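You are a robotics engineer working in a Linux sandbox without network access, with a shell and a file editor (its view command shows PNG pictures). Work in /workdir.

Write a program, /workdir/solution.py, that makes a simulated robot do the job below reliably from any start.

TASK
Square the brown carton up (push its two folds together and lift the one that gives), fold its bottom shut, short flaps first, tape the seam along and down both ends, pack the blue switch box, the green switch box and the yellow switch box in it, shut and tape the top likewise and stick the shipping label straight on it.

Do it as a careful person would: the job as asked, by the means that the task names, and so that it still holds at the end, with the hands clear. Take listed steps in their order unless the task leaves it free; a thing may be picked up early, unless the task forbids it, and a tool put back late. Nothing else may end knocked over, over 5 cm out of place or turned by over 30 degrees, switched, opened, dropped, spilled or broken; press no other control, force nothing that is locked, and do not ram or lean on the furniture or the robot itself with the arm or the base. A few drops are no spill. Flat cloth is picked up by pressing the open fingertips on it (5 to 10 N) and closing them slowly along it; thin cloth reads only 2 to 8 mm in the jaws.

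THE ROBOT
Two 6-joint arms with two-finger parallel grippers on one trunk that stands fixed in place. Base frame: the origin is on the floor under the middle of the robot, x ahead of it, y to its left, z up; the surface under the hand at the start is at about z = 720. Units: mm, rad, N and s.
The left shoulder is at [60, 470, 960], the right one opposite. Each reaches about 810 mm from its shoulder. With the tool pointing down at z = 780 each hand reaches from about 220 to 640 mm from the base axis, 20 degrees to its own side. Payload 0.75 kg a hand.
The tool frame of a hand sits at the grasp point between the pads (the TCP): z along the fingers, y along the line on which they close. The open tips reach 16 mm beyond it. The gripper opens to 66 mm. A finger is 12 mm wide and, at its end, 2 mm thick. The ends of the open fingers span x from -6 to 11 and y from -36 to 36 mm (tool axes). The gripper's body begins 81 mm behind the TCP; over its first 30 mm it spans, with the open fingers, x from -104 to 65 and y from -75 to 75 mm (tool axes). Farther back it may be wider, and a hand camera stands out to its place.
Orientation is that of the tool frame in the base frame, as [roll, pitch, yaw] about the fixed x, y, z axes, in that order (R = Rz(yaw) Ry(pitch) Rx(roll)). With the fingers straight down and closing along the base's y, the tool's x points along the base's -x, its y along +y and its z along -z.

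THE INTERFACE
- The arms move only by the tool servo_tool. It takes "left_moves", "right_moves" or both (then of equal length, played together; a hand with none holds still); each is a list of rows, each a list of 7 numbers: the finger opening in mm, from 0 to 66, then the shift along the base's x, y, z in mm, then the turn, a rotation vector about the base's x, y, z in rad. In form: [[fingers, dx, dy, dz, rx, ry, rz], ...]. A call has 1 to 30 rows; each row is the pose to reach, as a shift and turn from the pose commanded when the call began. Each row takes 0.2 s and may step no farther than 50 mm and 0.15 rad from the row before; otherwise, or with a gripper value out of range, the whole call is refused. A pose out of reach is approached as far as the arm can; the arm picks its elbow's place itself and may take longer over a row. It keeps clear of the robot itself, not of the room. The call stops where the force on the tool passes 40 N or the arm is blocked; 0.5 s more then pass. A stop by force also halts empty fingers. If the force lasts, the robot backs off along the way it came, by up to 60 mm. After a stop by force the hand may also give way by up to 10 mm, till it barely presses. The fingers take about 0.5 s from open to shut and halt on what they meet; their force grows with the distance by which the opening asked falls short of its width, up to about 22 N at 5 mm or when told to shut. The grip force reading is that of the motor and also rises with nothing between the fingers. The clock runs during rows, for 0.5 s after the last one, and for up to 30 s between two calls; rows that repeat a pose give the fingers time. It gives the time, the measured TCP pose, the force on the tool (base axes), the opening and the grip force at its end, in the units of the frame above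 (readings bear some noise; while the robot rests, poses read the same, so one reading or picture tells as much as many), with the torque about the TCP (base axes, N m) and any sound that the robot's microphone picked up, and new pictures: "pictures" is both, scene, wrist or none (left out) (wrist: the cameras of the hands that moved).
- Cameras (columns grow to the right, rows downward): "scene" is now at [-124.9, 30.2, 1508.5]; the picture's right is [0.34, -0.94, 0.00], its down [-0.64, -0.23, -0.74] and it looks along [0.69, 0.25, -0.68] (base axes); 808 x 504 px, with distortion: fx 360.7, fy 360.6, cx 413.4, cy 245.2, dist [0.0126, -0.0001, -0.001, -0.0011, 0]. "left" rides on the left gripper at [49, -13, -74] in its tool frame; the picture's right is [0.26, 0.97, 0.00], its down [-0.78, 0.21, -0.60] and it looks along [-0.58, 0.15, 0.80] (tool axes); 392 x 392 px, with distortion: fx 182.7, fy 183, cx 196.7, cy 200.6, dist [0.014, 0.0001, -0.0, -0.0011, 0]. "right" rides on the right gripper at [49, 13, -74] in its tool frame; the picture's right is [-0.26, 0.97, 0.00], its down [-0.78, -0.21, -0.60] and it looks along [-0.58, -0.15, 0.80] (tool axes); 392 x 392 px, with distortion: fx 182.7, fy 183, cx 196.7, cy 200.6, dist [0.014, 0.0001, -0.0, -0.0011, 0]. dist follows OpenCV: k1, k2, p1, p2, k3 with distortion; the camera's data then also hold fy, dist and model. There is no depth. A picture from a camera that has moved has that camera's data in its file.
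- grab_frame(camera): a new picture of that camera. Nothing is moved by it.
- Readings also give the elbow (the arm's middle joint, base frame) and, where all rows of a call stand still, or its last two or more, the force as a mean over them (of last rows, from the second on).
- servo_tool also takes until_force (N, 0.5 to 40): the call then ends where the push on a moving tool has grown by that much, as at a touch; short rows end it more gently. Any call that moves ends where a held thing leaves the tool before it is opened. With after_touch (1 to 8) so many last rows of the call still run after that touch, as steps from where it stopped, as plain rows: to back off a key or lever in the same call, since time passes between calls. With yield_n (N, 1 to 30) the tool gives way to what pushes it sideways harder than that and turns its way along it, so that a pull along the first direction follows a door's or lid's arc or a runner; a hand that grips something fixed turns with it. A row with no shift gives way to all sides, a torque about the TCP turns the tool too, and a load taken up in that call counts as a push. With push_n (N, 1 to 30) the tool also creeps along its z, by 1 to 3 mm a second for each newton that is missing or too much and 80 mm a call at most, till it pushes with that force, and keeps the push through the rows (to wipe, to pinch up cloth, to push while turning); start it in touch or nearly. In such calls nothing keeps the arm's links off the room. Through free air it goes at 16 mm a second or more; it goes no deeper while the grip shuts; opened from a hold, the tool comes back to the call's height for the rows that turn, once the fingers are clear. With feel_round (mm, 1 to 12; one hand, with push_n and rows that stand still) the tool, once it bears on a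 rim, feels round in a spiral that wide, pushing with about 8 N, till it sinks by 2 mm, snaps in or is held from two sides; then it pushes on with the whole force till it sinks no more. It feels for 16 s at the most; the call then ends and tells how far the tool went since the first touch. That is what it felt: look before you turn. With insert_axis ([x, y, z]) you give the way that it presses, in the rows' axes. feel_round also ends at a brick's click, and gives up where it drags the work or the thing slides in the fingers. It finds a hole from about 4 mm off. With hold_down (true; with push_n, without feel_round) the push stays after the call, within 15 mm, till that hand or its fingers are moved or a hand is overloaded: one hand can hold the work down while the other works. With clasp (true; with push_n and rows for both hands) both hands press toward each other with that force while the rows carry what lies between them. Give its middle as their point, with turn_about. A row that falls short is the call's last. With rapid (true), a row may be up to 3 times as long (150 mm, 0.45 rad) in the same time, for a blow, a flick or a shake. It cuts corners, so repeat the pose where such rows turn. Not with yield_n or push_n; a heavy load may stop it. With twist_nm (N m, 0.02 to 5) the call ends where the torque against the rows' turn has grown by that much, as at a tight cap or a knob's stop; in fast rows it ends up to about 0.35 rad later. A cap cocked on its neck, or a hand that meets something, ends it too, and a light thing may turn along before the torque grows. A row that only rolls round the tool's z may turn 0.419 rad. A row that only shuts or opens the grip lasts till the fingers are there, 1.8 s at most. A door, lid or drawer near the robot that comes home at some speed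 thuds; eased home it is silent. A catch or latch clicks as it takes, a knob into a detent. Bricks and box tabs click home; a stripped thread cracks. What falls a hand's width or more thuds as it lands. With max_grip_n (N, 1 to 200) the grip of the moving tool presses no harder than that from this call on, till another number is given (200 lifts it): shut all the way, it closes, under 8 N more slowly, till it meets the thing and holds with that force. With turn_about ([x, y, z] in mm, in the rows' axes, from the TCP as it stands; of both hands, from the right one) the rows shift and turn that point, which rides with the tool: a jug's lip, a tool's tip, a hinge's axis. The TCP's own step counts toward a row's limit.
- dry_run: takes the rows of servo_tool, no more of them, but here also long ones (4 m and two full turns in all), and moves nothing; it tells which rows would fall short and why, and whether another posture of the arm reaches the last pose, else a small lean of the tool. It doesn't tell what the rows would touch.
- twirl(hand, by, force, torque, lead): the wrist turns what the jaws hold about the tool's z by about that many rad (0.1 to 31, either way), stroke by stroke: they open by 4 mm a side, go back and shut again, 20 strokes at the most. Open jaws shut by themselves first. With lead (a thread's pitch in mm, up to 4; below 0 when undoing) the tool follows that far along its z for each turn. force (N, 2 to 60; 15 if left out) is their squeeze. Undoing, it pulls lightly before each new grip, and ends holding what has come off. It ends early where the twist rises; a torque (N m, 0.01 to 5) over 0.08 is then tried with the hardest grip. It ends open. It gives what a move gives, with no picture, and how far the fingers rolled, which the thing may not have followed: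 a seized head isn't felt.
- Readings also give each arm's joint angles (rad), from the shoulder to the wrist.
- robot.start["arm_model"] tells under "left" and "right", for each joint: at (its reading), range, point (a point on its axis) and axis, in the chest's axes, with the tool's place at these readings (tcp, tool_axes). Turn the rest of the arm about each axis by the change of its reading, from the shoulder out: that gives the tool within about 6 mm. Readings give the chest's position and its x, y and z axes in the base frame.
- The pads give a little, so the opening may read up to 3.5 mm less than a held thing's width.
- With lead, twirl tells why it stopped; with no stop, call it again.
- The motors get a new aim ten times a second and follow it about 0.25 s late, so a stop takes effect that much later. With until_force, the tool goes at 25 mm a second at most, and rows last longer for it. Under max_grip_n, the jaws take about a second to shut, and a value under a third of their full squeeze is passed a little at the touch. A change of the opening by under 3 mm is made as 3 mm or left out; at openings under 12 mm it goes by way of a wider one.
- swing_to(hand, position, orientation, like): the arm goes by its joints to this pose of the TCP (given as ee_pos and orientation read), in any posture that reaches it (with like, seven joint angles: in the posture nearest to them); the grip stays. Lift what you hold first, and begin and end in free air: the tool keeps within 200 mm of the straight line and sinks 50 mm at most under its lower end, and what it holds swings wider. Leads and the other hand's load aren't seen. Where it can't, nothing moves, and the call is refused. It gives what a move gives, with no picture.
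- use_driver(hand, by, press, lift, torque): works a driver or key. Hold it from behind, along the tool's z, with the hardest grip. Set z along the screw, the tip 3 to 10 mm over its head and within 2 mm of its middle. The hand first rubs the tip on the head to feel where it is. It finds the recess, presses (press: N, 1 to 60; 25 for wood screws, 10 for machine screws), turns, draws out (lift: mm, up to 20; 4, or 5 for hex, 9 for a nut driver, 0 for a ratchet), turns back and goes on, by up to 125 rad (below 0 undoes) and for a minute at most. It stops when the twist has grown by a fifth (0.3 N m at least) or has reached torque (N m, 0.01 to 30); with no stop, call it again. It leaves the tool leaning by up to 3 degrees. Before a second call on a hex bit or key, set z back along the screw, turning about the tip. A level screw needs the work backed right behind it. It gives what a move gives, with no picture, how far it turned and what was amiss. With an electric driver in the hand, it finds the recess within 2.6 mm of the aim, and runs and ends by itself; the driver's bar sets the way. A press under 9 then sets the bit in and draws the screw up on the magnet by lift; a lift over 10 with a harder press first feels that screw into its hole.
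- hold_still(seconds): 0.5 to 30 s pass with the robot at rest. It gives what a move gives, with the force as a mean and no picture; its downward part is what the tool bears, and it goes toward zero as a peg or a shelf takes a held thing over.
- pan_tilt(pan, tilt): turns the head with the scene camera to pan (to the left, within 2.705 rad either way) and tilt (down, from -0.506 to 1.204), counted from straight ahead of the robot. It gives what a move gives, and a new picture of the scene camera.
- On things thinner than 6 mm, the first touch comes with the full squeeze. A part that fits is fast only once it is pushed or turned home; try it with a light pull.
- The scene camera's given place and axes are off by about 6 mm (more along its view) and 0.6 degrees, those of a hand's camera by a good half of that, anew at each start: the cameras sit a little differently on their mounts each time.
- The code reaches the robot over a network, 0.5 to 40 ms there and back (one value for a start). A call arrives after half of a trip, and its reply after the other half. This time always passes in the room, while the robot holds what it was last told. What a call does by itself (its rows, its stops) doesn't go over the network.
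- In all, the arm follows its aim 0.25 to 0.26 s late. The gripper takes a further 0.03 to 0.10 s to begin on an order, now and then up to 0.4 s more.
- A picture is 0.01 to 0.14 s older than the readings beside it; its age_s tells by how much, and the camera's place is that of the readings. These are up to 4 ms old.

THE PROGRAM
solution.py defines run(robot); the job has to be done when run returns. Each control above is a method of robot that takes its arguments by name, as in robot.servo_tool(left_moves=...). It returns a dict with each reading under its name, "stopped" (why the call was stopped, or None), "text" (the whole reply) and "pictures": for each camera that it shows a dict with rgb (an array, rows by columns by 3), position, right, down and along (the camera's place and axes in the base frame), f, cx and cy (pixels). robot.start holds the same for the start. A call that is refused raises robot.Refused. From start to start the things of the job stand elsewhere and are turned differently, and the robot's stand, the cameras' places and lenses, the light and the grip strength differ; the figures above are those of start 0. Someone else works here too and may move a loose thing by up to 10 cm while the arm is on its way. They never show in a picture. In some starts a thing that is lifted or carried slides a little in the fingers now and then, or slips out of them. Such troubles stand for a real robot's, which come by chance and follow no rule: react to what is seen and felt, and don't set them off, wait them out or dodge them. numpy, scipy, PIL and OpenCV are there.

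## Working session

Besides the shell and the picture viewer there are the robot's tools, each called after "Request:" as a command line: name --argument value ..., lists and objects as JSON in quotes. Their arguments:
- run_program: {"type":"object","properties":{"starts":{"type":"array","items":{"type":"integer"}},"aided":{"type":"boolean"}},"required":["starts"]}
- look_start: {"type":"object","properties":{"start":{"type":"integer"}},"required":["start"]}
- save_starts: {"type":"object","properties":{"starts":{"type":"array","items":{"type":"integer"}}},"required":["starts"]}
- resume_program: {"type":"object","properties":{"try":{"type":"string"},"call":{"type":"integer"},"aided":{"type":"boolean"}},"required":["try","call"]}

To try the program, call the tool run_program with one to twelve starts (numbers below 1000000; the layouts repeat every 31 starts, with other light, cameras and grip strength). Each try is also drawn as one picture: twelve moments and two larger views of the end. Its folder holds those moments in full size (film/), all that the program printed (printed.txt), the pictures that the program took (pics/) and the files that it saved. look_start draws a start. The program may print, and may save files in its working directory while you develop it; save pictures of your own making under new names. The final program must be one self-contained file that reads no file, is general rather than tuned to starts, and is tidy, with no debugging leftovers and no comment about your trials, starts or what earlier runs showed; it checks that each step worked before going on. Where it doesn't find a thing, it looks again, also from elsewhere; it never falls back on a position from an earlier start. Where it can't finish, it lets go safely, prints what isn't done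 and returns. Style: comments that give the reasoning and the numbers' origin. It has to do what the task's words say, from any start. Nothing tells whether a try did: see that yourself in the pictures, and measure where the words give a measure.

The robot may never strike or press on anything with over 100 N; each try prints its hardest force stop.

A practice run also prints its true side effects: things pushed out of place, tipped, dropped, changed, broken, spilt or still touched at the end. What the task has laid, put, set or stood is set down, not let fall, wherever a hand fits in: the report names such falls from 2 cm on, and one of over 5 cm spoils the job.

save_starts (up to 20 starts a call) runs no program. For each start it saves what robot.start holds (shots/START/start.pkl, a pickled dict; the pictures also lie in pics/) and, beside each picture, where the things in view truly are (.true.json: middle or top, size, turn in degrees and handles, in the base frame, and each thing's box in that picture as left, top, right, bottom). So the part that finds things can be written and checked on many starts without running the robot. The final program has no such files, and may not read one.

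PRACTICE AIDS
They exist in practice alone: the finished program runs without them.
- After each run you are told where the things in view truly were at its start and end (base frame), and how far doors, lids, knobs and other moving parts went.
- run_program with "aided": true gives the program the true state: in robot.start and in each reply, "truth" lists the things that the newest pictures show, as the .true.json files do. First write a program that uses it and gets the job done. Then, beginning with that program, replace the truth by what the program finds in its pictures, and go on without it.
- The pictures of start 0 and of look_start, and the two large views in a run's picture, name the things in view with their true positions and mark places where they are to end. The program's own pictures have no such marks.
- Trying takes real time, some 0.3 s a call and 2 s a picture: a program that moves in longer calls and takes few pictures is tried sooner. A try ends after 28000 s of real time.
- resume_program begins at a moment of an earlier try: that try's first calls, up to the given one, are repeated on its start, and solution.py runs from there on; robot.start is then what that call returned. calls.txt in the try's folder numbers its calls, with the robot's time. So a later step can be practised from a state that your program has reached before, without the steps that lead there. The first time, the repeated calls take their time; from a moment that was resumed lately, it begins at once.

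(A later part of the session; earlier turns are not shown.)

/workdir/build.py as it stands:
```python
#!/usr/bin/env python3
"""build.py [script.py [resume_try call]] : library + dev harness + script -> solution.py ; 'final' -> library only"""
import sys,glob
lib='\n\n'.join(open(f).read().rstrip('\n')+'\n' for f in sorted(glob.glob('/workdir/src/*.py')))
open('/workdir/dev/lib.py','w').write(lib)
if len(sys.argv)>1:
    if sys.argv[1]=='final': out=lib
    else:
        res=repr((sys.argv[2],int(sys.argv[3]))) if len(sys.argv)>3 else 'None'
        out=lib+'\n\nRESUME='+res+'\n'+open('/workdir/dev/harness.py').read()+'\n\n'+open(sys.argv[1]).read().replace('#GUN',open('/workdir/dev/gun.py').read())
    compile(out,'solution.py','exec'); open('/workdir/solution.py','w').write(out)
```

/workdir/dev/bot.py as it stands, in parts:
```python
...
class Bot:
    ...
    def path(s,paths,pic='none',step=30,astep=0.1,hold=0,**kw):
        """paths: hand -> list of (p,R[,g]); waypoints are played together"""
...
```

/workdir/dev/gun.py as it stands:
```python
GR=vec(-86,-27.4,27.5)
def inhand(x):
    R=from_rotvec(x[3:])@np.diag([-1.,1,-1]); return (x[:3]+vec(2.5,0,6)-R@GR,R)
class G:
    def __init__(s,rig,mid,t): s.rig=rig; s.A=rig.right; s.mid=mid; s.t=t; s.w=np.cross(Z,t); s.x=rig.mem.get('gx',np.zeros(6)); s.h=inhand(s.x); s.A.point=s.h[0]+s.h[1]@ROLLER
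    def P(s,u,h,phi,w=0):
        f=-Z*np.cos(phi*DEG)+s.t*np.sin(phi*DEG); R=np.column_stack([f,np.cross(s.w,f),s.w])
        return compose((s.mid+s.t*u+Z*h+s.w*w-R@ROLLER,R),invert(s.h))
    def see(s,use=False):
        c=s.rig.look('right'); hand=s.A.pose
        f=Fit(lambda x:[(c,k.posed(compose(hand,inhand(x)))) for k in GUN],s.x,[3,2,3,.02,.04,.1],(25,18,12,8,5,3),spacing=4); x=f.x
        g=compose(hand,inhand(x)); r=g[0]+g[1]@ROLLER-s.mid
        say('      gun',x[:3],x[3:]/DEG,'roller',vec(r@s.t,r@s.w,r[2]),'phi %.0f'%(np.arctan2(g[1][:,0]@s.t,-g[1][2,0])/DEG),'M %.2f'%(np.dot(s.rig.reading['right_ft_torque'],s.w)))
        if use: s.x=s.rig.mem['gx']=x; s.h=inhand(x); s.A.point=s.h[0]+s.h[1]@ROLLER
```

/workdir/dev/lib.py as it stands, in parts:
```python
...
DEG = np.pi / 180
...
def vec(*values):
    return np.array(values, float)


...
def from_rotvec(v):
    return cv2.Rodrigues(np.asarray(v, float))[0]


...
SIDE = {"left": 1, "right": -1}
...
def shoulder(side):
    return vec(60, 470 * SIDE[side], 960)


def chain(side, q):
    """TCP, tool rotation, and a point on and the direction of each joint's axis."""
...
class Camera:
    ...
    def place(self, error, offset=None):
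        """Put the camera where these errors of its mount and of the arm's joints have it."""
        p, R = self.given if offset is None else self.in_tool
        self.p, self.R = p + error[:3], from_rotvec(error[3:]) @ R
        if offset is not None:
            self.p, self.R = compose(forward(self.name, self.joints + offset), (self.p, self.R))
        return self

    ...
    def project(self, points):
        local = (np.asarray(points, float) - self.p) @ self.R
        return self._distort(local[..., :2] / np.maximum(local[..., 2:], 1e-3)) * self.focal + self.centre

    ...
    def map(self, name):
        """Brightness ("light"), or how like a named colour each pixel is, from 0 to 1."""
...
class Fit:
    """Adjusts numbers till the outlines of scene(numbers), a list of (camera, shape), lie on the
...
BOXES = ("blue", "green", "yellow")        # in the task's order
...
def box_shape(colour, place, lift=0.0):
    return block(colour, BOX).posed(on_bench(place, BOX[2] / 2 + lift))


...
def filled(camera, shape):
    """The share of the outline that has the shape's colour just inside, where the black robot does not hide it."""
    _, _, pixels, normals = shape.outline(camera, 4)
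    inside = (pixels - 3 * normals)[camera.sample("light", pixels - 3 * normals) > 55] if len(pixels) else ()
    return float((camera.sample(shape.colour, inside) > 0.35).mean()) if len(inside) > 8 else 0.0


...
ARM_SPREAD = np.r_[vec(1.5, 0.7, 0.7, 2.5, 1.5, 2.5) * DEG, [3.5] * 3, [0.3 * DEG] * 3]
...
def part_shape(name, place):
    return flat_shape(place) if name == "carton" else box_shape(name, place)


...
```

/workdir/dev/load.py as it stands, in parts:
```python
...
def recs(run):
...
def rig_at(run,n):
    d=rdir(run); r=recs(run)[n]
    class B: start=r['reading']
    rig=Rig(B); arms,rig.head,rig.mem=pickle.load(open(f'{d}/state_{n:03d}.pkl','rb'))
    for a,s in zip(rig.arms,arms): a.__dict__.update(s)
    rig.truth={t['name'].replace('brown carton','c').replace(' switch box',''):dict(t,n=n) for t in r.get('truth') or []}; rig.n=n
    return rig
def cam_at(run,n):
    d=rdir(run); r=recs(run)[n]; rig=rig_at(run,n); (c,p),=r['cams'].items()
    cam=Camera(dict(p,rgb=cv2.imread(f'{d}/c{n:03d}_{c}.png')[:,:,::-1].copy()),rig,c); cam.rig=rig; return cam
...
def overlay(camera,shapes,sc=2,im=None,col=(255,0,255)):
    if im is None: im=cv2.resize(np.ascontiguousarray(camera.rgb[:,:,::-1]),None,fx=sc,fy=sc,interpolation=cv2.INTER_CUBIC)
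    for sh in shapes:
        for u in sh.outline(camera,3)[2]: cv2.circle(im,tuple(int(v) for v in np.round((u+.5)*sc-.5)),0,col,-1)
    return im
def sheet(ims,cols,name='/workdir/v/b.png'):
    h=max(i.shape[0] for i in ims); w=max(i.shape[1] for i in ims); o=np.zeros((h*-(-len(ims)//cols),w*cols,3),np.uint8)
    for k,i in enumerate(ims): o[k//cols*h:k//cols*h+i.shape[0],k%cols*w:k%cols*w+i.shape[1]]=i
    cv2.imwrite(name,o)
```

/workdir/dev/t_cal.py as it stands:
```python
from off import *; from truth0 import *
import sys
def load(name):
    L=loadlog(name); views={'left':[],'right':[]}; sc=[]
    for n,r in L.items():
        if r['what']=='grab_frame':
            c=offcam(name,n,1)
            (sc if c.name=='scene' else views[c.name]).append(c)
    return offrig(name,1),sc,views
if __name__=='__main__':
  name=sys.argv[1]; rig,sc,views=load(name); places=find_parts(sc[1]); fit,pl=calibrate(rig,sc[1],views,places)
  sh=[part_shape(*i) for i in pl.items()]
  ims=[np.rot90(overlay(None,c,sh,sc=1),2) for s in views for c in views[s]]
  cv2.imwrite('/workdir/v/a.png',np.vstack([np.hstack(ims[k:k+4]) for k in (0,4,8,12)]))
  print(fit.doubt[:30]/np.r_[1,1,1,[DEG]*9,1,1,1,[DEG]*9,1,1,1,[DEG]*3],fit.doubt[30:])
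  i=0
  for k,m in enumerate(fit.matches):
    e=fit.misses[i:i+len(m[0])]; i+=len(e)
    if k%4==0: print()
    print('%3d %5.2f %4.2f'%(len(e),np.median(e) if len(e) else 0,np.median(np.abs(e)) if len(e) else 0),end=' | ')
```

```bash
cd /workdir; cat src/k_tape.py src/n_label.py; cat dev/load.py; ls runs | tail -8; ls runs/077_start22 | head -30
```

```text
# ----------------------------------------------------------------------------------------------
# Taping.  The tape sticks where the roller presses on the seam, and parts when the gun is drawn off.
# ----------------------------------------------------------------------------------------------
# The hand in the gun's frame: the pads flat on the handle, near the roll so that the weight twists least.
GUN_GRIP = (vec(-79, -26.3, 32), aim(0, 90, 180))
GUN_MASS, GUN_CENTRE = 0.42, vec(-31, -17, 28)     # from the motors' torques with the gun in hand
GUN_BALLS = np.array([(-168, -27, 27, 24), (-125, -27, 27, 24), (68, -45, 28, 40), (100, -55, 28, 33),
                      *[(*(28 * level(k * np.pi / 3) + 28 * Z), 37) for k in range(6)]], float)
HANDLE_END = block("red", (20, 19, 26), (-177, -26.3, 30))     # the rest of it is mirrored in the fingers
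# The roller's way: place along the carton, height over the creases, the gun's lean, and newtons
# toward the left and downward: 7 or 8 to press, and 1.5 against the roller's drag.  The lean
# follows the pressing, so that little twist comes on the grip, as far as it can without the roll
# touching the bench or the carton.  The soft arm would hang on a corner, so the roller goes
# right past each one before it presses the next face.
END, TOP, TAIL = LENGTH / 2 + CARD + ROLLER_RADIUS, CARD / 2 + ROLLER_RADIUS, 40.0
COMING = ((END + 45, -10, 54), (END + 40, -TAIL, 54), (END + 8, -TAIL, 54))
UP_THE_END = ((END, -TAIL, 54, 3, 0), (END, -TAIL, 54, 8, 0), (END, -TAIL + 8, 54, 8, -1.5), (END, -2, 54, 8, -1.5),
              (END, TOP + 2, 42, 2, 0), (END - 22, TOP + 3, 8, 0, 0), (END - 32, TOP, -5, 1.5, 7), (0, TOP, -9, 1.5, 7))
DOWN_THE_END = ((-70, TOP, -12, 1.5, 7), (18 - END, TOP, -22, 1.5, 6), (-END - 4, 9, -50, 0, 0), (-END - 4, -5, -74, 0, 0),
                (-END, -7, -74, -8, 0), (-END, -22, -76, -8, 1.5), (-END, -TAIL - 8, -76, -8, 1.5))
LEAVING = ((-END - 25, -TAIL, -76), (-END - 50, 80, -50))
LOWEST_GRIP = 900.0                # the hand hangs 60 mm below this, over the robot's own table


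def hold_gun(arm, held):
    p, R = held
    arm.point, arm.load = p + R @ ROLLER, (GUN_MASS, p + R @ GUN_CENTRE)
    arm.held = moved(GUN_BALLS, held)
    return held


def gun_in_hand(job):
    """The gun's pose in the right tool's frame, as that hand's camera sees it."""
    arm, camera = job.right, job.rig.look("right")

    def pose(x):                           # it can slide and turn between the pads, and the fingers give
        return compose((vec(x[0], 0, x[1]), rot_y(x[2]) @ rot_z(x[3])), invert(GUN_GRIP))

    def scene(x):
        return [(camera, part.posed(compose(arm.pose, pose(x)))) for part in (GUN[1], HANDLE_END)]

    fit = Fit(scene, (0, 0, -4 * DEG, 0), (8, 4, 0.15, 0.05), (40, 28, 20, 15, 15), spacing=3)
    say('      gun',fit.x/(1,1,DEG,DEG),round(fit.share,2),len(fit.misses)/fit.expected,np.median(np.abs(fit.misses)))
    return hold_gun(arm, pose(fit.x))


def gun_grasp(arm, place, grip):
    """The hand's pose on a gun that lies there, turned a little if the wrist would be at its end."""
    grasp = compose(on_bench(place), grip)
    for turn in (0, 3, -3, 6, -6, 9, -9):
        pose = (grasp[0], rot_z(turn * DEG) @ grasp[1])
        if arm.plan([raised(pose, 120), pose])[1] > 0.03:
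            return pose
    raise Failed("the tape gun's place is out of reach")


def take_gun(job):
    """Lift the tape gun; False if it has gone."""
    arm = job.right
    place = job.places["gun"] = job.places["gun"] if "gun" in job.places else job.search("gun", arm)
    grasp = gun_grasp(arm, place, GUN_GRIP)
    job.begin({arm: [(*raised(grasp, 120), 50.0), grasp]})
    for height, speed, doubt in ((50, 150, 6), (0, 60, 2)):
        cameras = [job.rig.look(name) for name in ("right", "scene")[:1 + bool(height)]]
        place = Fit(lambda x: [(camera, part.posed(on_bench(x))) for camera in cameras for part in GUN],
                    place, (doubt, doubt, doubt / 80), (16, 10, 6, 4, 3), spacing=5).x
        say('   gun place',place/(1,1,DEG),[round(filled(cameras[0], part.posed(on_bench(place))),2) for part in GUN[:2]])
        if min(filled(cameras[0], part.posed(on_bench(place))) for part in GUN[:2]) < 0.6:
            break
        grasp = gun_grasp(arm, place, GUN_GRIP)
        job.move({arm: [raised(grasp, height)]}, speed)
    else:
        if arm.pose[0][2] < arm.target[0][2] + 7:      # else a finger stands on something
            job.rig.grip(arm, 0, rest=2)
    if not 15 < arm.width < 27:
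        job.let_go(arm, 50.0)
        job.move({arm: [raised(grasp, 120)]})
        job.note("gun", find_gun(job.rig.look("right")))
        return False
    if job.gun_home is None:
        job.gun_home = place
    del job.places["gun"]
    hold_gun(arm, invert(GUN_GRIP))
    job.back_off(arm, 100, 80)
    return True


def put_gun_back(job):
    arm = job.right
    down = gun_grasp(arm, job.gun_home, invert(gun_in_hand(job)))
    job.begin({arm: [raised(down, 120), down]})
    job.move({arm: [raised(down, 15)]})
    job.move({arm: [raised(down, 1)]}, 30, rest=1)
    job.let_go(arm, 50.0)
    job.places["gun"] = job.gun_home
    job.back_off(arm, -100 * arm.target[1][:, 2])
    job.note("gun", find_gun(job.rig.look("right")))


def gun_returned(job):
    """One step toward having the gun where it was found; True once it is seen there."""
    if job.right.load or ("gun" not in job.places or not gun_at_home(job)) and take_gun(job):
        put_gun_back(job)
    return "gun" in job.places and gun_at_home(job)


def gun_at_home(job):
    off = job.places["gun"] - job.gun_home
    say('   gun home',off[:2],wrap(off[2])/DEG)
    return norm(off[:2]) < 25 and abs(wrap(off[2])) < 15 * DEG


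def rolling(carton, held, x, height, lean, *_):
    """The hand whose gun has its roller there."""
    reach = (ROLLER - GUN_GRIP[0])[:2]
    rise = np.clip((LOWEST_GRIP - carton.at(x, 0, height)[2]) / norm(reach), -1, 1)
    lean = max(lean * DEG, heading(reach) - np.arccos(rise))
    front = -Z * np.cos(lean) - X * np.sin(lean)
    R = np.column_stack([front, np.cross(-Y, front), -Y])
    return compose(compose(carton.pose, (vec(x, 0, LONG_CREASE + height) - R @ ROLLER, R)), invert(held))


def steadying(carton, skew, height=0.0):
    """The left hand, shut, on the back flap beside the tape's way; skewed out of the gun's way."""
    return hand_at(carton.at(-88, 60, CARD / 2 + height), aim(carton.place[2] / DEG - skew, 25), 0.0, TIP_LOWEST)


def hold_down(job):
    """Press the left hand on the flaps again, unless it is still there."""
    path = [holding(job.carton, -95, 0, 50), holding(job.carton, -68, 0, 6), holding(job.carton, -68, 0)]
    if norm(job.left.target[0] - path[-1][0]) > 15:
        job.begin({job.left: path})
        job.move({job.left: path[1:2]}, 120)
        job.move({job.left: path[2:]}, 30, push={job.left: -HOLD * Z}, rest=1)


def run_tape(job, harder):
    """One pass of the gun, with the left hand holding the flaps before and after.  The tape is
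    heard to rip off its roll every 40 mm and to snap where the roller loses the carton, so this
    tells whether it went on in one piece."""
    left, right, sounds = job.left, job.right, job.rig.sounds
    job.begin({right: [rolling(job.carton, invert(GUN_GRIP), *stage) for stage in COMING + UP_THE_END + DOWN_THE_END + LEAVING]})
    held = gun_in_hand(job)
    carton, fit = refit([job.rig.look()], job.carton)
    say('   refit',carton.place/(1,1,DEG),fit.share)
    job.carton = carton = carton if fit.share > 0.3 else job.carton
    job.move({right: [rolling(carton, held, *stage) for stage in COMING]}, 80)

    def roll(stages):
        heard = len(sounds)
        for stage in stages:           # the left hand pushes back, or the light carton would slide or tip
            push = carton.pose[1] @ vec(-stage[3], 0, -stage[4]) * harder
            job.move({right: [rolling(carton, held, *stage)], left: [left.target]}, 50,
                     push={right: push, left: -0.6 * push * (1, 1, 0) - HOLD * Z})
            p,R=right.pose; say('      ',stage[:3],(p+R@right.point-carton.at(0,0,0))@carton.pose[1],right.force@carton.pose[1],(left.pose[0]-left.target[0])@carton.pose[1],sounds[heard:])
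        return sounds[heard:].count("rip") >= 4 and "snap" not in sounds[heard:]

    if not roll(UP_THE_END):
        job.move({right: [raised(right.target, 110)], left: [left.target]}, 100, push={left: -HOLD * Z})
        return False
    skew = next((skew for skew in (36, 33, 30, 27) if left.plan([left.target, steadying(carton, skew)])[1] > 0.02), 24)
    job.move({left: [holding(carton, -68, 0, 15), steadying(carton, skew, 25), steadying(carton, skew, 6)]}, 100)
    job.move({left: [steadying(carton, skew)]}, 30, push={left: -HOLD * Z}, rest=1)
    whole = roll(DOWN_THE_END)
    job.move({right: [rolling(carton, held, *stage) for stage in LEAVING], left: [left.target] * 2}, 100, push={left: -HOLD * Z})
    job.back_off(left, 40)
    return whole


def tape_contrast(camera, carton, line):
    """By how much, at the least, the seam's line is more orange than the card beside it at these
    places and heights.  Tape makes that 0.25 or more, bare card under 0.05."""
    points = np.array([[carton.at(x, y, height) for y in (-10, 0, 10, -50, -42, 42, 50)] for x, height in line])
    hue = camera.at("hue", points).sum(-1)
    say('   tape',camera.name,np.round(100*(np.median(hue[:, :3], 1) - np.median(hue[:, 3:], 1))))
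    return (np.median(hue[:, :3], 1) - np.median(hue[:, 3:], 1)).min()


def taped(job):
    """Does the head see tape all along the seam, and each hand down its end of the carton?"""
    job.park()
    carton = job.find_carton(within=40.0, turn=8)
    contrasts = [tape_contrast(job.rig.look(), carton, [(x, CARD / 2) for x in range(-100, 101, 20)])]
    for arm in job.rig.arms:
        s = -SIDE[arm.side]
        job.begin({arm: job.best(arm, [
            [hand_at(carton.at(s * (LENGTH / 2 + out), -4 * s * skew, 130), aim(carton.place[2] / DEG + 90 + 90 * s - skew, dip), OPEN, CAMERA_AT)]
            for out, dip in ((160, 60), (120, 70)) for skew in (0, 12, -12, 25, -25)])})
        contrasts.append(tape_contrast(job.rig.look(arm.side), carton, [(s * (LENGTH / 2 + CARD), -down) for down in (8, 16, 24, 32)]))
        job.park(arm)
    return min(contrasts) > 0.12
# ----------------------------------------------------------------------------------------------
# The label.  Its near end sticks out of the feeder by 20 mm, where the left hand pinches it.
# ----------------------------------------------------------------------------------------------
BITE = 11.0
LABEL_OFF_SEAM = 35.0              # it then lies on one flap, along the seam, 10 mm from the edge


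def on_label(place, height, skew, roll, opening, back=0.0):
    """The left hand at the near end of a label.  It dips by the slant of its fingers' backs."""
    point = vec(*place[:2], height) + (BITE - LABEL[0] / 2) * level(place[2]) - back * level(place[2] + skew * DEG)
    return hand_at(point, aim(place[2] / DEG + skew, 26, roll), opening)


def peeling(place, *grip):
    return [on_label(place, FEEDER_TOP + height, *grip, opening, back) for height, opening, back in
            ((80, 24, 45), (3, 24, 35), (0, 24, 0), (15, 0, 0), (40, 0, 10), (150, 0, 35))]


def laying(place, top, *grip):
    """The label droops, so its far end touches first, and sticks; the hand then sinks round that end."""
    return [on_label(place, top + height, *grip, opening, back) for height, opening, back in
            ((120, 0, -4), (75, 0, -4), (48, 0, -4), (10, 0, 3), (12, 14, 3), (13, 14, 40), (70, 14, 80))]


def pressing(place, top, x, height=0.0):
    """The right hand's fingertips across the label."""
    return hand_at(vec(*place[:2], top + height) + x * level(place[2]), aim(place[2] / DEG, 90), 50.0)


def label_place(carton, side):
    return vec(*carton.at(0, side * LABEL_OFF_SEAM, 0)[:2], carton.place[2])


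def label_seen(job, place, height, skew=0.0, droop=0.0):
    """The place of the label as the right hand's camera sees it from above, or None.  Its near end is
    so high, and it droops along the fingers; what counts is its far edge, which sticks first."""
    spot = vec(*place[:2], height + 175) + 25 * level(place[2])
    job.begin({job.right: [hand_at(spot, aim(place[2] / DEG, 103), OPEN, CAMERA_AT)]})
    camera, hinge = job.rig.look("right"), vec(BITE - LABEL[0] / 2, 0, 0)

    def shape(x):
        return block("white", LABEL, -hinge).posed(
            compose(on_bench(x, height - BENCH), (hinge, from_rotvec(x[3] * level(skew * DEG + SQUARE)))))

    fit = Fit(lambda x: [(camera, shape(x))], (*place, droop), (8, 8, 0.15, 0.01 + droop / 5), (30, 20, 12, 8, 5), spacing=4)
    label = shape(fit.x)
    angle = heading(label.axes[0][:, 1]) - SQUARE
    seen = vec(*(label.centres[0] + label.axes[0][:, 0] - (LABEL[0] / 2 - 20 * droop) * level(angle))[:2], place[2] + wrap(angle - place[2]))
    say('   label',place/(1,1,DEG),fit.x/(1,1,DEG,DEG),seen/(1,1,DEG),round(fit.share,2),round(filled(camera,label),2))
    return seen if fit.share > 0.4 and filled(camera, label) > 0.8 else None


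def stick_label(job):
    job.look_round()
    left, right, carton = job.left, job.right, job.find_carton(within=40.0, turn=8)
    source, top = job.places["label"], carton.at(0, 0, CARD / 2)[2]
    options = []
    for skew in (0, 15, -15, 30, -30):
        for roll in (90, -90):
            peel = job.merit(left, peeling(source, skew, roll), job.things("label"))
            for side in (1, -1):
                lay = job.merit(left, laying(label_place(carton, side), top, skew, roll), job.things("carton"))
                options.append((min(peel, lay, AMPLE) - 0.01 * abs(skew), side, (skew, roll)))
    _, side, grip = max(options, key=lambda option: option[0])
    say('   plan',_,side,grip)
    job.begin({left: peeling(source, *grip)})
    camera = job.rig.look("left")
    source = Fit(lambda x: [(camera, LABEL_SHAPE.posed(on_bench(x)))], source, (4, 4, 0.04), (12, 8, 5, 3), spacing=4).x
    say('   source',job.places['label']/(1,1,DEG),source/(1,1,DEG),filled(camera, LABEL_SHAPE.posed(on_bench(source))))
    if filled(camera, LABEL_SHAPE.posed(on_bench(source))) < 0.7:
        return False
    path = peeling(source, *grip)
    job.move({left: path[1:2]}, 100)
    job.move({left: path[2:3]}, 40)
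    job.rig.grip(left, 0, rest=2)
    job.move({left: path[3:5]}, 30)
    job.move({left: path[5:]}, 80)
    p, R = compose(invert(path[2][:2]), on_bench(source, FEEDER_TOP - BENCH - 15))
    left.held = [(*(p + R @ vec(x, 0, 0)), 40) for x in (-10, 30)]

    goal = label_place(carton, side)
    job.begin({left: laying(goal, top, *grip)})
    job.move({left: laying(goal, top, *grip)[1:2]}, 80)
    left.held = ()
    seen = label_seen(job, goal, top + 75, grip[0], 0.55)
    if seen is None:
        raise Jammed("the label is not in the hand")
    aimed = 2 * goal - seen
    path = laying(aimed, top, *grip)
    job.move({left: path[1:2]}, 40)
    job.move({left: path[2:4]}, 25)
    job.move({right: [pressing(goal, top, 25, 70), pressing(goal, top, 25, 8)]}, 100)
    job.move({right: [pressing(goal, top, 25)]}, 30, push={right: -10 * Z}, rest=1)
    job.move({left: path[4:5]}, 30, rest=1)
    job.move({left: path[5:6]}, 30)
    job.move({left: path[6:]}, 100)
    for x in (48, 0, -25, -48):
        job.move({right: [raised(right.target, 10), pressing(goal, top, x, 10)]}, 80)
        job.move({right: [pressing(goal, top, x)]}, 30, push={right: -10 * Z}, rest=1)
    job.back_off(right, 70)
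    seen = label_seen(job, goal, top)
    if seen is None or abs(wrap(seen[2] - goal[2])) > 10 * DEG:
        print("The label does not seem to lie straight on the carton.")
    return True
import sys,pickle,glob; sys.path.insert(0,'/workdir/dev')
from lib import *
np.set_printoptions(suppress=True,precision=1,linewidth=200)
_c={}
import os
def rdir(run): return f'/workdir/runs/{run}' if os.path.isdir(f'/workdir/runs/{run}') else sorted(glob.glob(f'/workdir/runs/{run}*'))[0]
def recs(run):
    if run not in _c:
        o={}
        with open(rdir(run)+'/log.pkl','rb') as f:
            while True:
                try: r=pickle.load(f); o[r['n']]=r
                except EOFError: break
        _c[run]=o
    return _c[run]
def rig_at(run,n):
    d=rdir(run); r=recs(run)[n]
    class B: start=r['reading']
    rig=Rig(B); arms,rig.head,rig.mem=pickle.load(open(f'{d}/state_{n:03d}.pkl','rb'))
    for a,s in zip(rig.arms,arms): a.__dict__.update(s)
    rig.truth={t['name'].replace('brown carton','c').replace(' switch box',''):dict(t,n=n) for t in r.get('truth') or []}; rig.n=n
    return rig
def cam_at(run,n):
    d=rdir(run); r=recs(run)[n]; rig=rig_at(run,n); (c,p),=r['cams'].items()
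    cam=Camera(dict(p,rgb=cv2.imread(f'{d}/c{n:03d}_{c}.png')[:,:,::-1].copy()),rig,c); cam.rig=rig; return cam
def ortho(cam,pose,us,vs,h,sc=3,grid=20):
    U,V=np.meshgrid(np.arange(us[0],us[1],1/sc),np.arange(vs[1],vs[0],-1/sc))
    px=cam.project(pose[0]+np.stack([U,V,np.full_like(U,h)],-1)@pose[1].T).astype(np.float32)
    im=cv2.remap(np.ascontiguousarray(cam.rgb[:,:,::-1]),px,None,cv2.INTER_CUBIC)
    if grid:
        for u in range(int(np.ceil(us[0]/grid))*grid,us[1],grid):
            for v in range(int(np.ceil(vs[0]/grid))*grid,vs[1],grid): cv2.drawMarker(im,(int((u-us[0])*sc),int((vs[1]-v)*sc)),(0,255,255) if u==0 or v==0 else (255,255,0),cv2.MARKER_CROSS,5)
    return im
def overlay(camera,shapes,sc=2,im=None,col=(255,0,255)):
    if im is None: im=cv2.resize(np.ascontiguousarray(camera.rgb[:,:,::-1]),None,fx=sc,fy=sc,interpolation=cv2.INTER_CUBIC)
    for sh in shapes:
        for u in sh.outline(camera,3)[2]: cv2.circle(im,tuple(int(v) for v in np.round((u+.5)*sc-.5)),0,col,-1)
    return im
def sheet(ims,cols,name='/workdir/v/b.png'):
    h=max(i.shape[0] for i in ims); w=max(i.shape[1] for i in ims); o=np.zeros((h*-(-len(ims)//cols),w*cols,3),np.uint8)
    for k,i in enumerate(ims): o[k//cols*h:k//cols*h+i.shape[0],k%cols*w:k%cols*w+i.shape[1]]=i
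    cv2.imwrite(name,o)
073_start1
074_start1
075_start1
076_start1
077_start12
077_start19
077_start22
077_start9
c004_scene.png
c005_scene.png
c007_left.png
c009_left.png
c011_left.png
c013_left.png
c015_left.png
c017_left.png
c019_left.png
c021_left.png
c024_right.png
c026_right.png
c028_right.png
c030_right.png
c032_right.png
c034_right.png
c036_right.png
c038_right.png
c040_scene.png
c043_scene.png
c044_scene.png
c045_scene.png
c048_scene.png
c054_scene.png
c055_scene.png
c058_scene.png
c064_scene.png
c065_scene.png
c068_scene.png
c074_scene.png
```

```bash
cd /workdir; python3 build.py; grep -n "box blue" runs/077_start{9,12,19}/log.txt | head -12; ls runs/077_start9/c0[4-6]*left* runs/077_start9/c0[4-6]*right* | tr '\n' ' '; cat > /tmp/a.py <<'E'
import sys; sys.path.insert(0,'/workdir/dev')
from load import *
ims=[]
for run in ('077_start9','077_start12','077_start19'):
    R=recs(run)
    ns=[n for n,r in R.items() if 'take_box' in r['where'] and r['what']=='grab_frame'][:2]
    for n in ns:
        cam=cam_at(run,n); t=[x for x in R[n]['truth'] if 'blue' in x['name']][0]
        pl=cam.rig.mem['job']['places']['blue']
        fit=Fit(lambda x: [(cam, box_shape('blue', x))], pl, (5, 5, 0.06), (14, 9, 6, 4), spacing=4)
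        sh=box_shape('blue',fit.x)
        print(run,n,t['centre'],t['yaw'],fit.x/(1,1,DEG),round(fit.share,2),round(filled(cam,sh),2))
        if n==ns[1]:
            ims.append(overlay(cam,[sh],1)); ims.append(cv2.cvtColor((cam.map('blue')*255).astype(np.uint8),cv2.COLOR_GRAY2BGR))
sheet(ims,4)
E
python3 /tmp/a.py
```

```text
runs/077_start9/log.txt:10:   box blue [369.1  19.2   3. ] 1.0
runs/077_start9/log.txt:13:   box blue [373.6  18.8   3.2] 0.53
runs/077_start9/log.txt:21:   box blue [369.1  20.    2.9] 1.0
runs/077_start9/log.txt:24:   box blue [373.1  19.2   3.2] 0.52
runs/077_start9/log.txt:32:   box blue [368.6  19.9   3. ] 1.0
runs/077_start9/log.txt:35:   box blue [373.2  18.9   3.1] 0.57
runs/077_start9/log.txt:43:   box blue [369.3  19.7   3. ] 1.0
runs/077_start9/log.txt:46:   box blue [372.7  19.2   3.3] 0.49
runs/077_start9/log.txt:54:   box blue [369.5  18.9   2.8] 1.0
runs/077_start9/log.txt:57:   box blue [373.5  19.2   3.2] 0.53
runs/077_start9/log.txt:65:   box blue [370.3  18.5   2.8] 0.98
runs/077_start9/log.txt:68:   box blue [373.4  19.2   3.2] 0.52
runs/077_start9/c047_right.png runs/077_start9/c049_right.png runs/077_start9/c052_right.png runs/077_start9/c056_right.png runs/077_start9/c058_right.png runs/077_start9/c061_right.png runs/077_start9/c065_right.png runs/077_start9/c067_right.png 077_start9 47 [373.0, 15.0, 743.0] 2.0 [369.1  19.2   3. ] 0.62 1.0
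077_start9 49 [373.0, 15.0, 743.0] 2.0 [373.6  18.8   3.2] 0.49 0.53
077_start12 47 [366.0, -22.0, 743.0] 16.0 [371.2 -15.9  16.8] 0.7 0.97
077_start12 49 [366.0, -22.0, 743.0] 16.0 [372.2 -17.6  16.6] 0.59 0.74
077_start19 47 [342.0, -35.0, 743.0] 3.0 [345.9 -33.6   4.2] 0.93 1.0
077_start19 49 [342.0, -35.0, 743.0] 3.0 [347.8 -34.    4. ] 0.83 1.0ls: cannot access 'runs/077_start9/c0[4-6]*left*': No such file or directory
```

View /workdir/v/b.png

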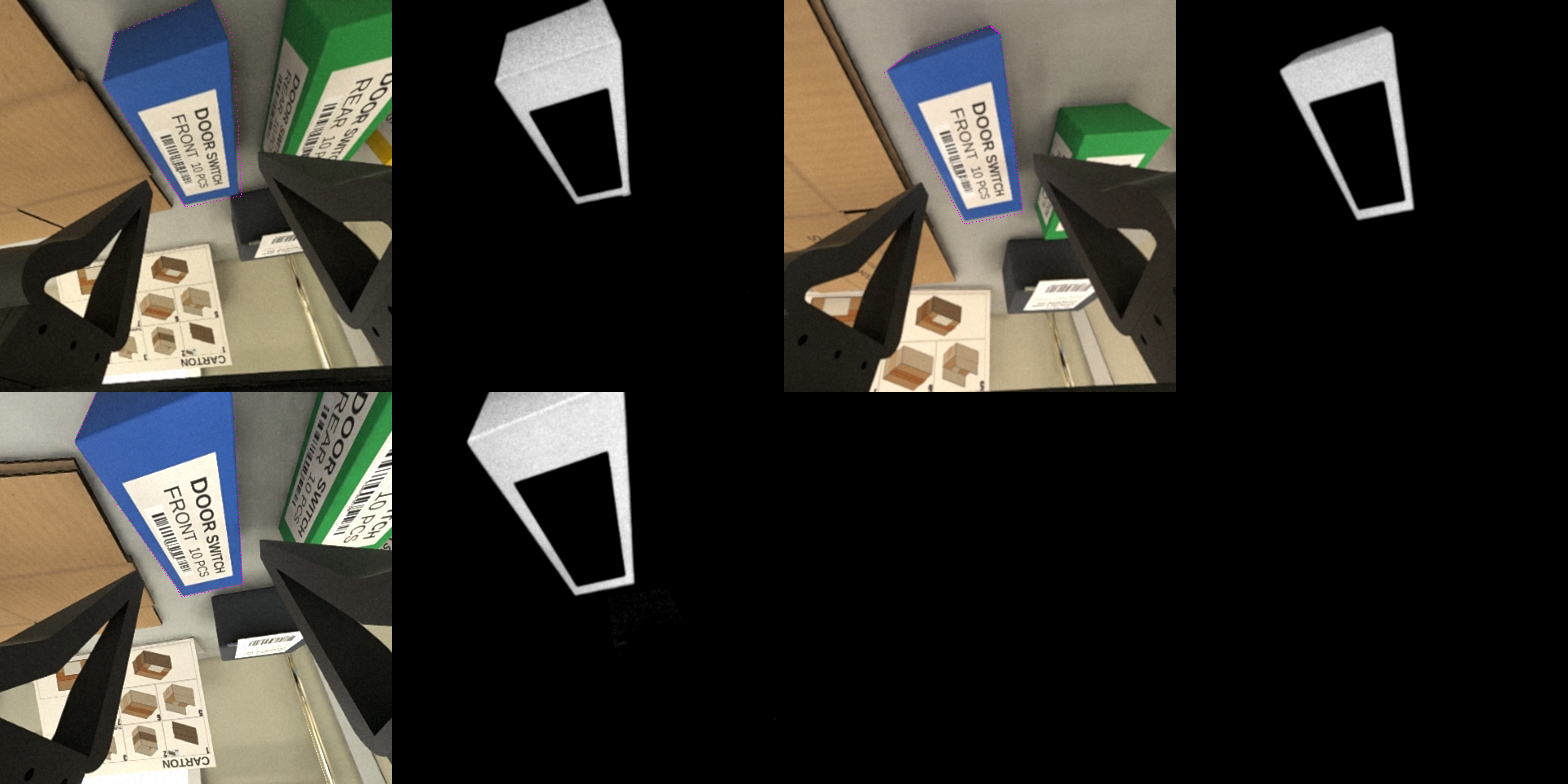

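```bash
cd /workdir; cat > /tmp/a.py <<'E'
import sys,json,collections; sys.path.insert(0,'/workdir/dev')
from load import *
S=collections.defaultdict(set)
for f in glob.glob('/workdir/shots/*/pics/*scene*.true.json')+glob.glob('/workdir/shots/*/*scene*.true.json'):
    d=json.load(open(f)); d=d if isinstance(d,list) else d.get('things',d)
    for t in d: S[t['name']].add(tuple(t.get('size') or ()))
for k,v in S.items():
    if 'flap' not in k: print(k,len(v),sorted(v)[:3])
for run in ('077_start9','077_start12','077_start19'):
    R=recs(run)
    ns=[n for n,r in R.items() if 'take_box' in r['where'] and r['what']=='grab_frame'][:2]
    for n in ns:
        cam=cam_at(run,n); t=[x for x in R[n]['truth'] if 'blue' in x['name']][0]
        pl=cam.rig.mem['job']['places']['blue']
        fit=Fit(lambda x: [(cam, box_shape('blue', x,x[3]))], (*pl,0), (5, 5, 0.06,5), (14, 9, 6, 4), spacing=4)
        sh=box_shape('blue',fit.x,fit.x[3])
        print(run,n,t['centre'],t['yaw'],fit.x/(1,1,DEG,1),round(fit.share,2),round(filled(cam,sh),2))
E
python3 /tmp/a.py; grep survey runs/077*/log.txt; sed -n 1,14p runs/077_start22/log.txt | cut -c1-170
```

```text
brown carton 1 [(220.0, 101.0, 4.0)]
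blue switch box 1 [(115.0, 52.0, 46.0)]
brown carton inside 1 [(208.0, 148.0)]
green switch box 1 [(115.0, 52.0, 46.0)]
yellow switch box 1 [(115.0, 52.0, 46.0)]
shipping label 1 [(76.0, 114.0, 0.0)]
brown carton left wall 1 [()]
brown carton back wall 1 [()]
label feeder 1 [(120.0, 118.0, 75.0)]
red tape gun 1 [(307.0, 125.0, 58.0)]
leaflet 1 [(420.0, 193.0, 265.0)]
077_start9 47 [373.0, 15.0, 743.0] 2.0 [373.2  18.4   2.9  -4.5] 0.8 1.0
077_start9 49 [373.0, 15.0, 743.0] 2.0 [374.9  17.    2.8  -4.1] 0.85 1.0
077_start12 47 [366.0, -22.0, 743.0] 16.0 [371.4 -15.9  16.5  -4.9] 0.96 1.0
077_start12 49 [366.0, -22.0, 743.0] 16.0 [372.3 -17.3  16.5  -4.4] 1.0 1.0
077_start19 47 [342.0, -35.0, 743.0] 3.0 [347.6 -33.7   4.4  -1.8] 0.97 1.0
077_start19 49 [342.0, -35.0, 743.0] 3.0 [347.9 -34.    4.4  -1.1] 0.97 1.0
runs/077_start12/log.txt:   survey 0.57 [ 1.   0.3 -0.2 -4.4 -0.1  2.1] [ 0.4 -0.2 -0.1  0.9 -2.6  2. ]
runs/077_start19/log.txt:   survey 0.55 [-1.5  0.3 -0.3  1.9  1.5 -1.7] [ 2.4  0.  -0.1 -4.6 -3.  -3.1]
runs/077_start22/log.txt:   survey 0.61 [-1.2  0.4 -0.3  2.   0.5  2.3] [ 1.2  0.1 -0.3 -2.1 -1.7  0.8]
runs/077_start9/log.txt:   survey 0.54 [-0.4  0.6 -0.5 -0.8  1.9  1.3] [ 0.7  0.5 -0.4 -1.  -1.2 -5.8]
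== STEP 0 finding the things call 0
   survey 0.61 [-1.2  0.4 -0.3  2.   0.5  2.3] [ 1.2  0.1 -0.3 -2.1 -1.7  0.8]
   T#43 b ? ? ? ? t ? ? ? ? @ ?  
   T#44 b ? ? ? ? t ? ? ? ? @ ?  
== STEP 1 squaring the carton up call 44
   T#45 b ? ? ? ? t ? ? ? ? @ ?  
   room 1.3 [475.1 -66.6 -98.6] []
   T#48 2 b 0 0 0 -0 t 0 0 0 ? @ ?  
#49 step.square_up L 504 136 724 e -2 -2 1 a0 F -2 2 0 w66 | R 444 -269 724 e -0 0 -0 a0 F -3 -1 1 w66 |  
#50 nexpr>.squeeze L 498 121 726 e -7 -8 2 a1 F -3 3 2 w66 | R 446 -256 725 e 0 3 1 a1 F -2 -2 1 w66 |  
#51 step.square_up L 508 154 792 e -1 1 -2 a0 F 5 -3 -2 w66 | R 434 -338 784 e -0 0 -0 a0 F 3 0 -3 w66 |  
   T#54 b ? ? ? ? t ? ? ? ? @ ?  
     found lying [474.9 -63.2 -98.7] corner 3 flaps [0. 0. 0. 0.] share 0.99
   T#55 b ? ? ? ? t ? ? ? ? @ ?  
```

```bash
cd /workdir; grep -l "   survey" runs/*/log.txt | tr '\n' ' '; ls runs | wc -l; ls dev; python3 - <<'E'
import sys; sys.path.insert(0,'/workdir/dev')
from load import *
import os
for d in sorted(os.listdir('/workdir/runs')):
    try: R=recs(d)
    except Exception as e: continue
    k=[n for n,r in R.items() if 'take_views' in r['where'] and r['what']=='grab_frame']
    if k: print(d,len(k),len(R),end=' | ')
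E
```

```text
runs/077_start12/log.txt runs/077_start19/log.txt runs/077_start22/log.txt runs/077_start9/log.txt 94
__pycache__
a.py
b.py
bot.py
cam.py
dry.py
drypatch.py
fit.py
full.py
gun.py
guns.pkl
harness.py
kin.py
lay.py
lib.py
load.py
off.py
plot.py
s1.py
s10.py
s11.py
s12.py
s13.py
s14.py
s15.py
s16.py
s17.py
s18.py
s19.py
s2.py
s20.py
s21.py
s22.py
s3.py
s4.py
s5.py
s6.py
s7.py
s8.py
s9.py
sim.py
study.pkl
study.py
study2.py
study3.py
study4.py
study5.py
t1.py
t10.py
t11.py
t12.py
t2.py
t3.py
t4.py
t5.py
t6.py
t7.py
t8.py
t9.py
t_cal.py
t_cal2.py
t_find.py
t_give.py
t_give2.py
t_views.py
truth0.pyTraceback (most recent call last):
  File "<stdin>", line 7, in <module>
KeyError: 'where'
```

```bash
cd /workdir; cat dev/t_cal2.py | head -50; python3 - <<'E'
import sys; sys.path.insert(0,'/workdir/dev')
from load import *
import os
for d in sorted(os.listdir('/workdir/runs')):
    try: R=recs(d)
    except Exception as e: continue
    k=[n for n,r in R.items() if r.get('cams') and ('left' in r['cams'] or 'right' in r['cams'])]
    if len(k)>=12: print(d,len(k),len(R),end=' | ')
E
```

```text
from t_cal import *
def grav(side,q):
    p,R,points,axes=chain(side,q); t=np.zeros(6)
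    for kg,c,j in [(0.8,0.3*points[1]+0.7*points[2],2),(0.75,0.4*points[2]+0.6*points[3],3),(1.0,points[3]+R@vec(-10,0,90),6)]:
        t[:j]+=(np.cross(c-points,-9.81*kg*Z)*axes).sum(1)[:j]/1000
    return t
for name in sys.argv[1:]:
    s=int(name.split('start')[1]); T=start(s%31)[1]
    rig,sc,views=load(name); places=find_parts(sc[1]); fit,pl=calibrate(rig,sc[1],views,places)
    tr={n:vec(*T[n+' switch box']['centre'][:2],pl[n][2]) for n in BOXES}; c,a=carton0(T); tr['carton']=vec(*c[:2],a)
    tr=np.concatenate([tr[n] for n in pl])
    for side in views:
        prev=PARKED
        for c in views[side]: c.g=grav(side,c.joints); c.dir=np.sign(c.joints-prev); prev=c.joints; c.f0=c.focal.copy(); c.c0=c.centre.copy()
    ex={'base':(0,3,5.),'tilt':(3,6,.01),'focal':(6,7,.01),'centre':(7,9,2),'sag':(9,15,.004),'play':(15,21,.005)}
    def run(use,fixed):
        sp=np.full(21,1e-7)
        for u in use: sp[ex[u][0]:ex[u][1]]=ex[u][2]
        def scene(x):
            cams=[]
            for side,e in (('left',x[:33]),('right',x[33:66])):
                k=e[12:]
                for c in views[side]:
                    c.place(e[6:12],e[:6]+k[9:15]*c.g+k[15:21]*c.dir); R=from_rotvec(k[3:6]); c.p=shoulder(side)+R@(c.p-shoulder(side))+k[:3]; c.R=R@c.R
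                    c.focal=c.f0*(1+k[6]); c.centre=c.c0+k[7:9]; cams.append(c)
            sh=[part_shape(n,p) for n,p in zip(pl,x[66:78].reshape(-1,3))]
            return [(c,h) for c in cams for h in sh[3:]+sh[:3]*BX]
        x0=np.r_[fit.x[6:18],np.zeros(21),fit.x[18:30],np.zeros(21),fit.x[30:]]
        f=Fit(scene,x0,np.r_[ARM_SPREAD,sp,ARM_SPREAD,sp,([.3,.3,.005] if fixed else [30,30,.1])*4],(4,3,3),prior=np.r_[np.zeros(66),tr],spacing=12)
        print(name,use,fixed,'rms %.3f'%np.sqrt(np.mean(np.minimum(f.misses**2,1))),'things',(f.x[66:]-tr).reshape(-1,3)[:,:2].mean(0),*[ (f.x[o+ex[u][0]:o+ex[u][1]]*(1 if u in('base','centre') else 1000)) for u in use for o in (12,45)])
    BX=1
    for use in ([],['base'],['tilt'],['focal','centre'],['sag'],['play']): run(use,False)
    run([],True); run(['base'],True);run(['sag'],True)
009_start1 16 41 | 009_start10 16 41 | 009_start26 16 41 | 019_start1 12 27 | 020_start1 12 24 | 043_start1 14 31 | 045_start1 29 59 | 046_start1 12 40 | 071_start1 23 158 | 077_start12 48 196 | 077_start19 18 257 | 077_start22 16 206 | 077_start9 58 174 | 
```

```bash
cd /workdir; cat > dev/t_cal3.py <<'E'
import sys; sys.path.insert(0,'/workdir/dev')
from load import *
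import lib
lib.say=lambda *a:0
def grav(side,q):
    p,R,points,axes=chain(side,q); t=np.zeros(6)
    for kg,c,j in [(0.25,0.3*points[1]+0.7*points[2],2),(0.33,0.4*points[2]+0.6*points[3],3),(0.48,points[3]+R@vec(-10,0,90),6)]:
        t[:j]+=(np.cross(c-points,-9.81*kg*Z)*axes).sum(1)[:j]/1000
    return t
ex={'base':(0,3,5.),'tilt':(3,6,.01),'focal':(6,7,.01),'centre':(7,9,2),'sag':(9,15,.01),'play':(15,21,.005),'gplay':(21,27,.005),'gain':(27,33,.01)}
for name in sys.argv[1:]:
    R=recs(name); ns=[n for n,r in R.items() if 'take_views' in r['where'] and r['what']=='grab_frame']
    cams=[cam_at(name,n) for n in ns]; rig=rig_at(name,44)
    val=[cam_at(name,n) for n,r in R.items() if 'take_box' in r['where'] and r['what']=='grab_frame'][:2]
    pl=dict(rig.mem['job']['places']); pl={k:pl[k] for k in BOXES}; pl['carton']=rig.mem['job']['carton'][1]['place']
    for c in cams+val:
        c.g=grav(c.name,c.joints); c.dir=getattr(c.rig,c.name).sense; c.f0=c.focal.copy(); c.c0=c.centre.copy()
    def put(c,e):
        k=e[12:]; side=c.name
        c.place(e[6:12],e[:6]+k[9:15]*c.g+k[15:21]*c.dir+k[21:27]*np.tanh(c.g/.05)+k[27:33]*(c.joints-vec(.7,.3,1.5,0,1.3,0))); Rr=from_rotvec(k[3:6]); c.p=shoulder(side)+Rr@(c.p-shoulder(side))+k[:3]; c.R=Rr@c.R
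        c.focal=c.f0*(1+k[6]); c.centre=c.c0+k[7:9]; return c
    def run(use):
        free=list(range(12))+[12+i for u in use for i in range(*ex[u][:2])]; m=len(free); sp=np.r_[ARM_SPREAD,[ex[u][2] for u in use for i in range(*ex[u][:2])]]
        def full(x,side):
            e=np.zeros(45); e[free]=x[:m] if side=='left' else x[m:2*m]; return e
        def scene(x):
            sh=[part_shape(n,p) for n,p in zip(pl,x[2*m:].reshape(-1,3))]
            return [(put(c,full(x,c.name)),h) for c in cams for h in sh]
        x0=np.concatenate([np.r_[a.offset,a.mount,np.zeros(m-12)] for a in rig.arms]+list(pl.values()))
        f=Fit(scene,x0,np.r_[sp,sp,[3,3,.02]*4],(5,4,3,3),prior=np.r_[np.zeros(2*m),x0[2*m:]],spacing=10)
        lifts=[]
        for c in val:
            put(c,full(f.x,c.name)); lifts.append(Fit(lambda x: [(c, box_shape('blue', x,x[3]))], (*pl['blue'],0), (5, 5, 0.06,8), (14, 9, 6, 4), spacing=4).x[3])
        print(name[4:],use,'hit %.3f'%(f.hits/len(f.misses)),'share %.2f'%f.share,'rms %.3f'%np.sqrt(np.mean(np.minimum(f.misses**2,2))),'lift',np.array(lifts),*[full(f.x,s)[12+ex[u][0]:12+ex[u][1]]*(1 if u in('base','centre') else 1000) for u in use for s in SIDE] or [f.x[6:9],f.x[18:21]],flush=True)
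    for use in ([],['base'],['tilt'],['focal','centre'],['sag'],['play'],['gplay'],['gain']): run(use)
E
(python3 dev/t_cal3.py 077_start9 > /tmp/o1 &  python3 dev/t_cal3.py 077_start12 > /tmp/o2; wait); cat /tmp/o1 /tmp/o2
```

```text
start9 [] hit 0.918 share 0.51 rms 0.598 lift [-4.5 -4.1] [-6.7  1.1 -0.9] [ 4.7 -2.2 -6.6]
start9 ['base'] hit 0.923 share 0.52 rms 0.598 lift [-4.9 -4.1] [ 0.2  0.5 -1.8] [-0.3 -0.   0.4]
start9 ['tilt'] hit 0.937 share 0.52 rms 0.569 lift [-4.6 -3.8] [3.2 4.2 1.2] [ 2.8 -8.4  1.9]
start9 ['focal', 'centre'] hit 0.926 share 0.52 rms 0.585 lift [-4.6 -4.4] [-1.7] [-7.3] [ 0.4 -0.3] [-0.6  0.3]
start9 ['sag'] hit 0.929 share 0.52 rms 0.590 lift [-5.2 -4.5] [ 0.   0.8 -2.2  8.9  4.6 -1.9] [ 0.   0.6 -4.1  1.   0.9 -1.6]
start9 ['play'] hit 0.936 share 0.52 rms 0.565 lift [-4.4 -4.1] [-1.4  0.3  0.7 -1.1  0.6  0.3] [-0.2  0.   0.8  1.  -1.4 -0.1]
start9 ['gplay'] hit 0.923 share 0.52 rms 0.585 lift [-5.  -4.2] [ 0.   1.1 -1.1  2.5  0.8 -2.6] [ 0.   1.2 -0.9  0.3  0.1 -2.7]
start9 ['gain'] hit 0.933 share 0.52 rms 0.566 lift [-4.5 -4.8] [ 6.   8.   4.3 -4.5  1.3  0.6] [ 0.1  8.4  5.1  1.4  1.2 -1.7]
start12 [] hit 0.923 share 0.55 rms 0.570 lift [-5.  -4.3] [-5.3  0.8 -3.8] [ 4.5  1.1 -2.9]
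start12 ['base'] hit 0.920 share 0.55 rms 0.570 lift [-4.9 -4.2] [0.4 0.3 0.5] [-0.2 -0.2 -0.8]
start12 ['tilt'] hit 0.929 share 0.55 rms 0.560 lift [-5.4 -4.7] [-0.8  3.  -1.9] [ 1.1 -4.9  1.1]
start12 ['focal', 'centre'] hit 0.928 share 0.55 rms 0.554 lift [-5.5 -5.1] [-1.4] [-6.8] [ 0.2 -0.9] [ 0.6 -0.5]
start12 ['sag'] hit 0.933 share 0.56 rms 0.553 lift [-5.2 -4.5] [ 0.   1.1 -3.5  6.5 -1.1 -0.7] [ 0.  -0.3 -0.6  2.  -3.2 -2.8]
start12 ['play'] hit 0.917 share 0.55 rms 0.558 lift [-5.4 -5.6] [-0.6 -0.2  0.2 -0.8  0.6 -0.6] [-0.2  1.3  1.3  0.1 -0.9  1.4]
start12 ['gplay'] hit 0.925 share 0.55 rms 0.553 lift [-5.3 -4.6] [ 0.   0.9 -0.3  0.6 -0.8 -2.2] [ 0.  -0.3  0.1 -0.  -0.2 -6.6]
start12 ['gain'] hit 0.933 share 0.56 rms 0.541 lift [-5.4 -5.1] [ 1.7  6.7  3.4 -2.8  2.3  1.6] [-0.4  3.8  3.8 -0.   2.3  0.6]
```

```bash
cd /workdir; ls shots | tr '\n' ' '; cat > /tmp/a.py <<'E'
import sys; sys.path.insert(0,'/workdir/dev')
from load import *
ims=[]
for name in ('077_start9','077_start12'):
  R=recs(name); ns=[n for n,r in R.items() if 'take_views' in r['where'] and r['what']=='grab_frame']
  for side in SIDE:
    cams=[c for c in (cam_at(name,n) for n in ns) if c.name==side]
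    m=np.max([c.map('light') for c in cams],0); c=cams[0]
    print(name,side,c.in_tool[0],c.focal,c.centre,[getattr(c.rig,side).width for c in cams][:2])
    im=cv2.cvtColor(cv2.resize(np.clip(m*1.3,0,255).astype(np.uint8),None,fx=4,fy=4,interpolation=cv2.INTER_CUBIC),cv2.COLOR_GRAY2BGR)
    c.p,c.R=c.in_tool
    for s in (1,-1):
        for x in (-3,8.5):
            for y in (33,35):
                u=c.project(vec(x,s*y,16)); cv2.circle(im,tuple(int(v) for v in np.round((u+.5)*4-.5)),2,(0,0,255) if x>0 else (0,255,0),-1)
    ims.append(im[520:940,400:1180])
sheet(ims,2)
E
python3 /tmp/a.py
```

```text
0 1 10 11 12 13 14 15 16 17 18 19 2 20 21 22 23 24 25 26 27 28 29 3 30 4 5 6 7 8 9 077_start9 left [ 50.6 -13.2 -71.6] [182.7 183. ] [196.7 200.6] [65.9, 65.9]
077_start9 right [ 49.1  13.1 -74.1] [182.7 183. ] [196.7 200.6] [65.9, 65.9]
077_start12 left [ 48.4 -12.5 -73.1] [182.7 183. ] [196.7 200.6] [66.1, 66.1]
077_start12 right [ 48.1  12.7 -74.3] [182.7 183. ] [196.7 200.6] [66.1, 66.1]
```

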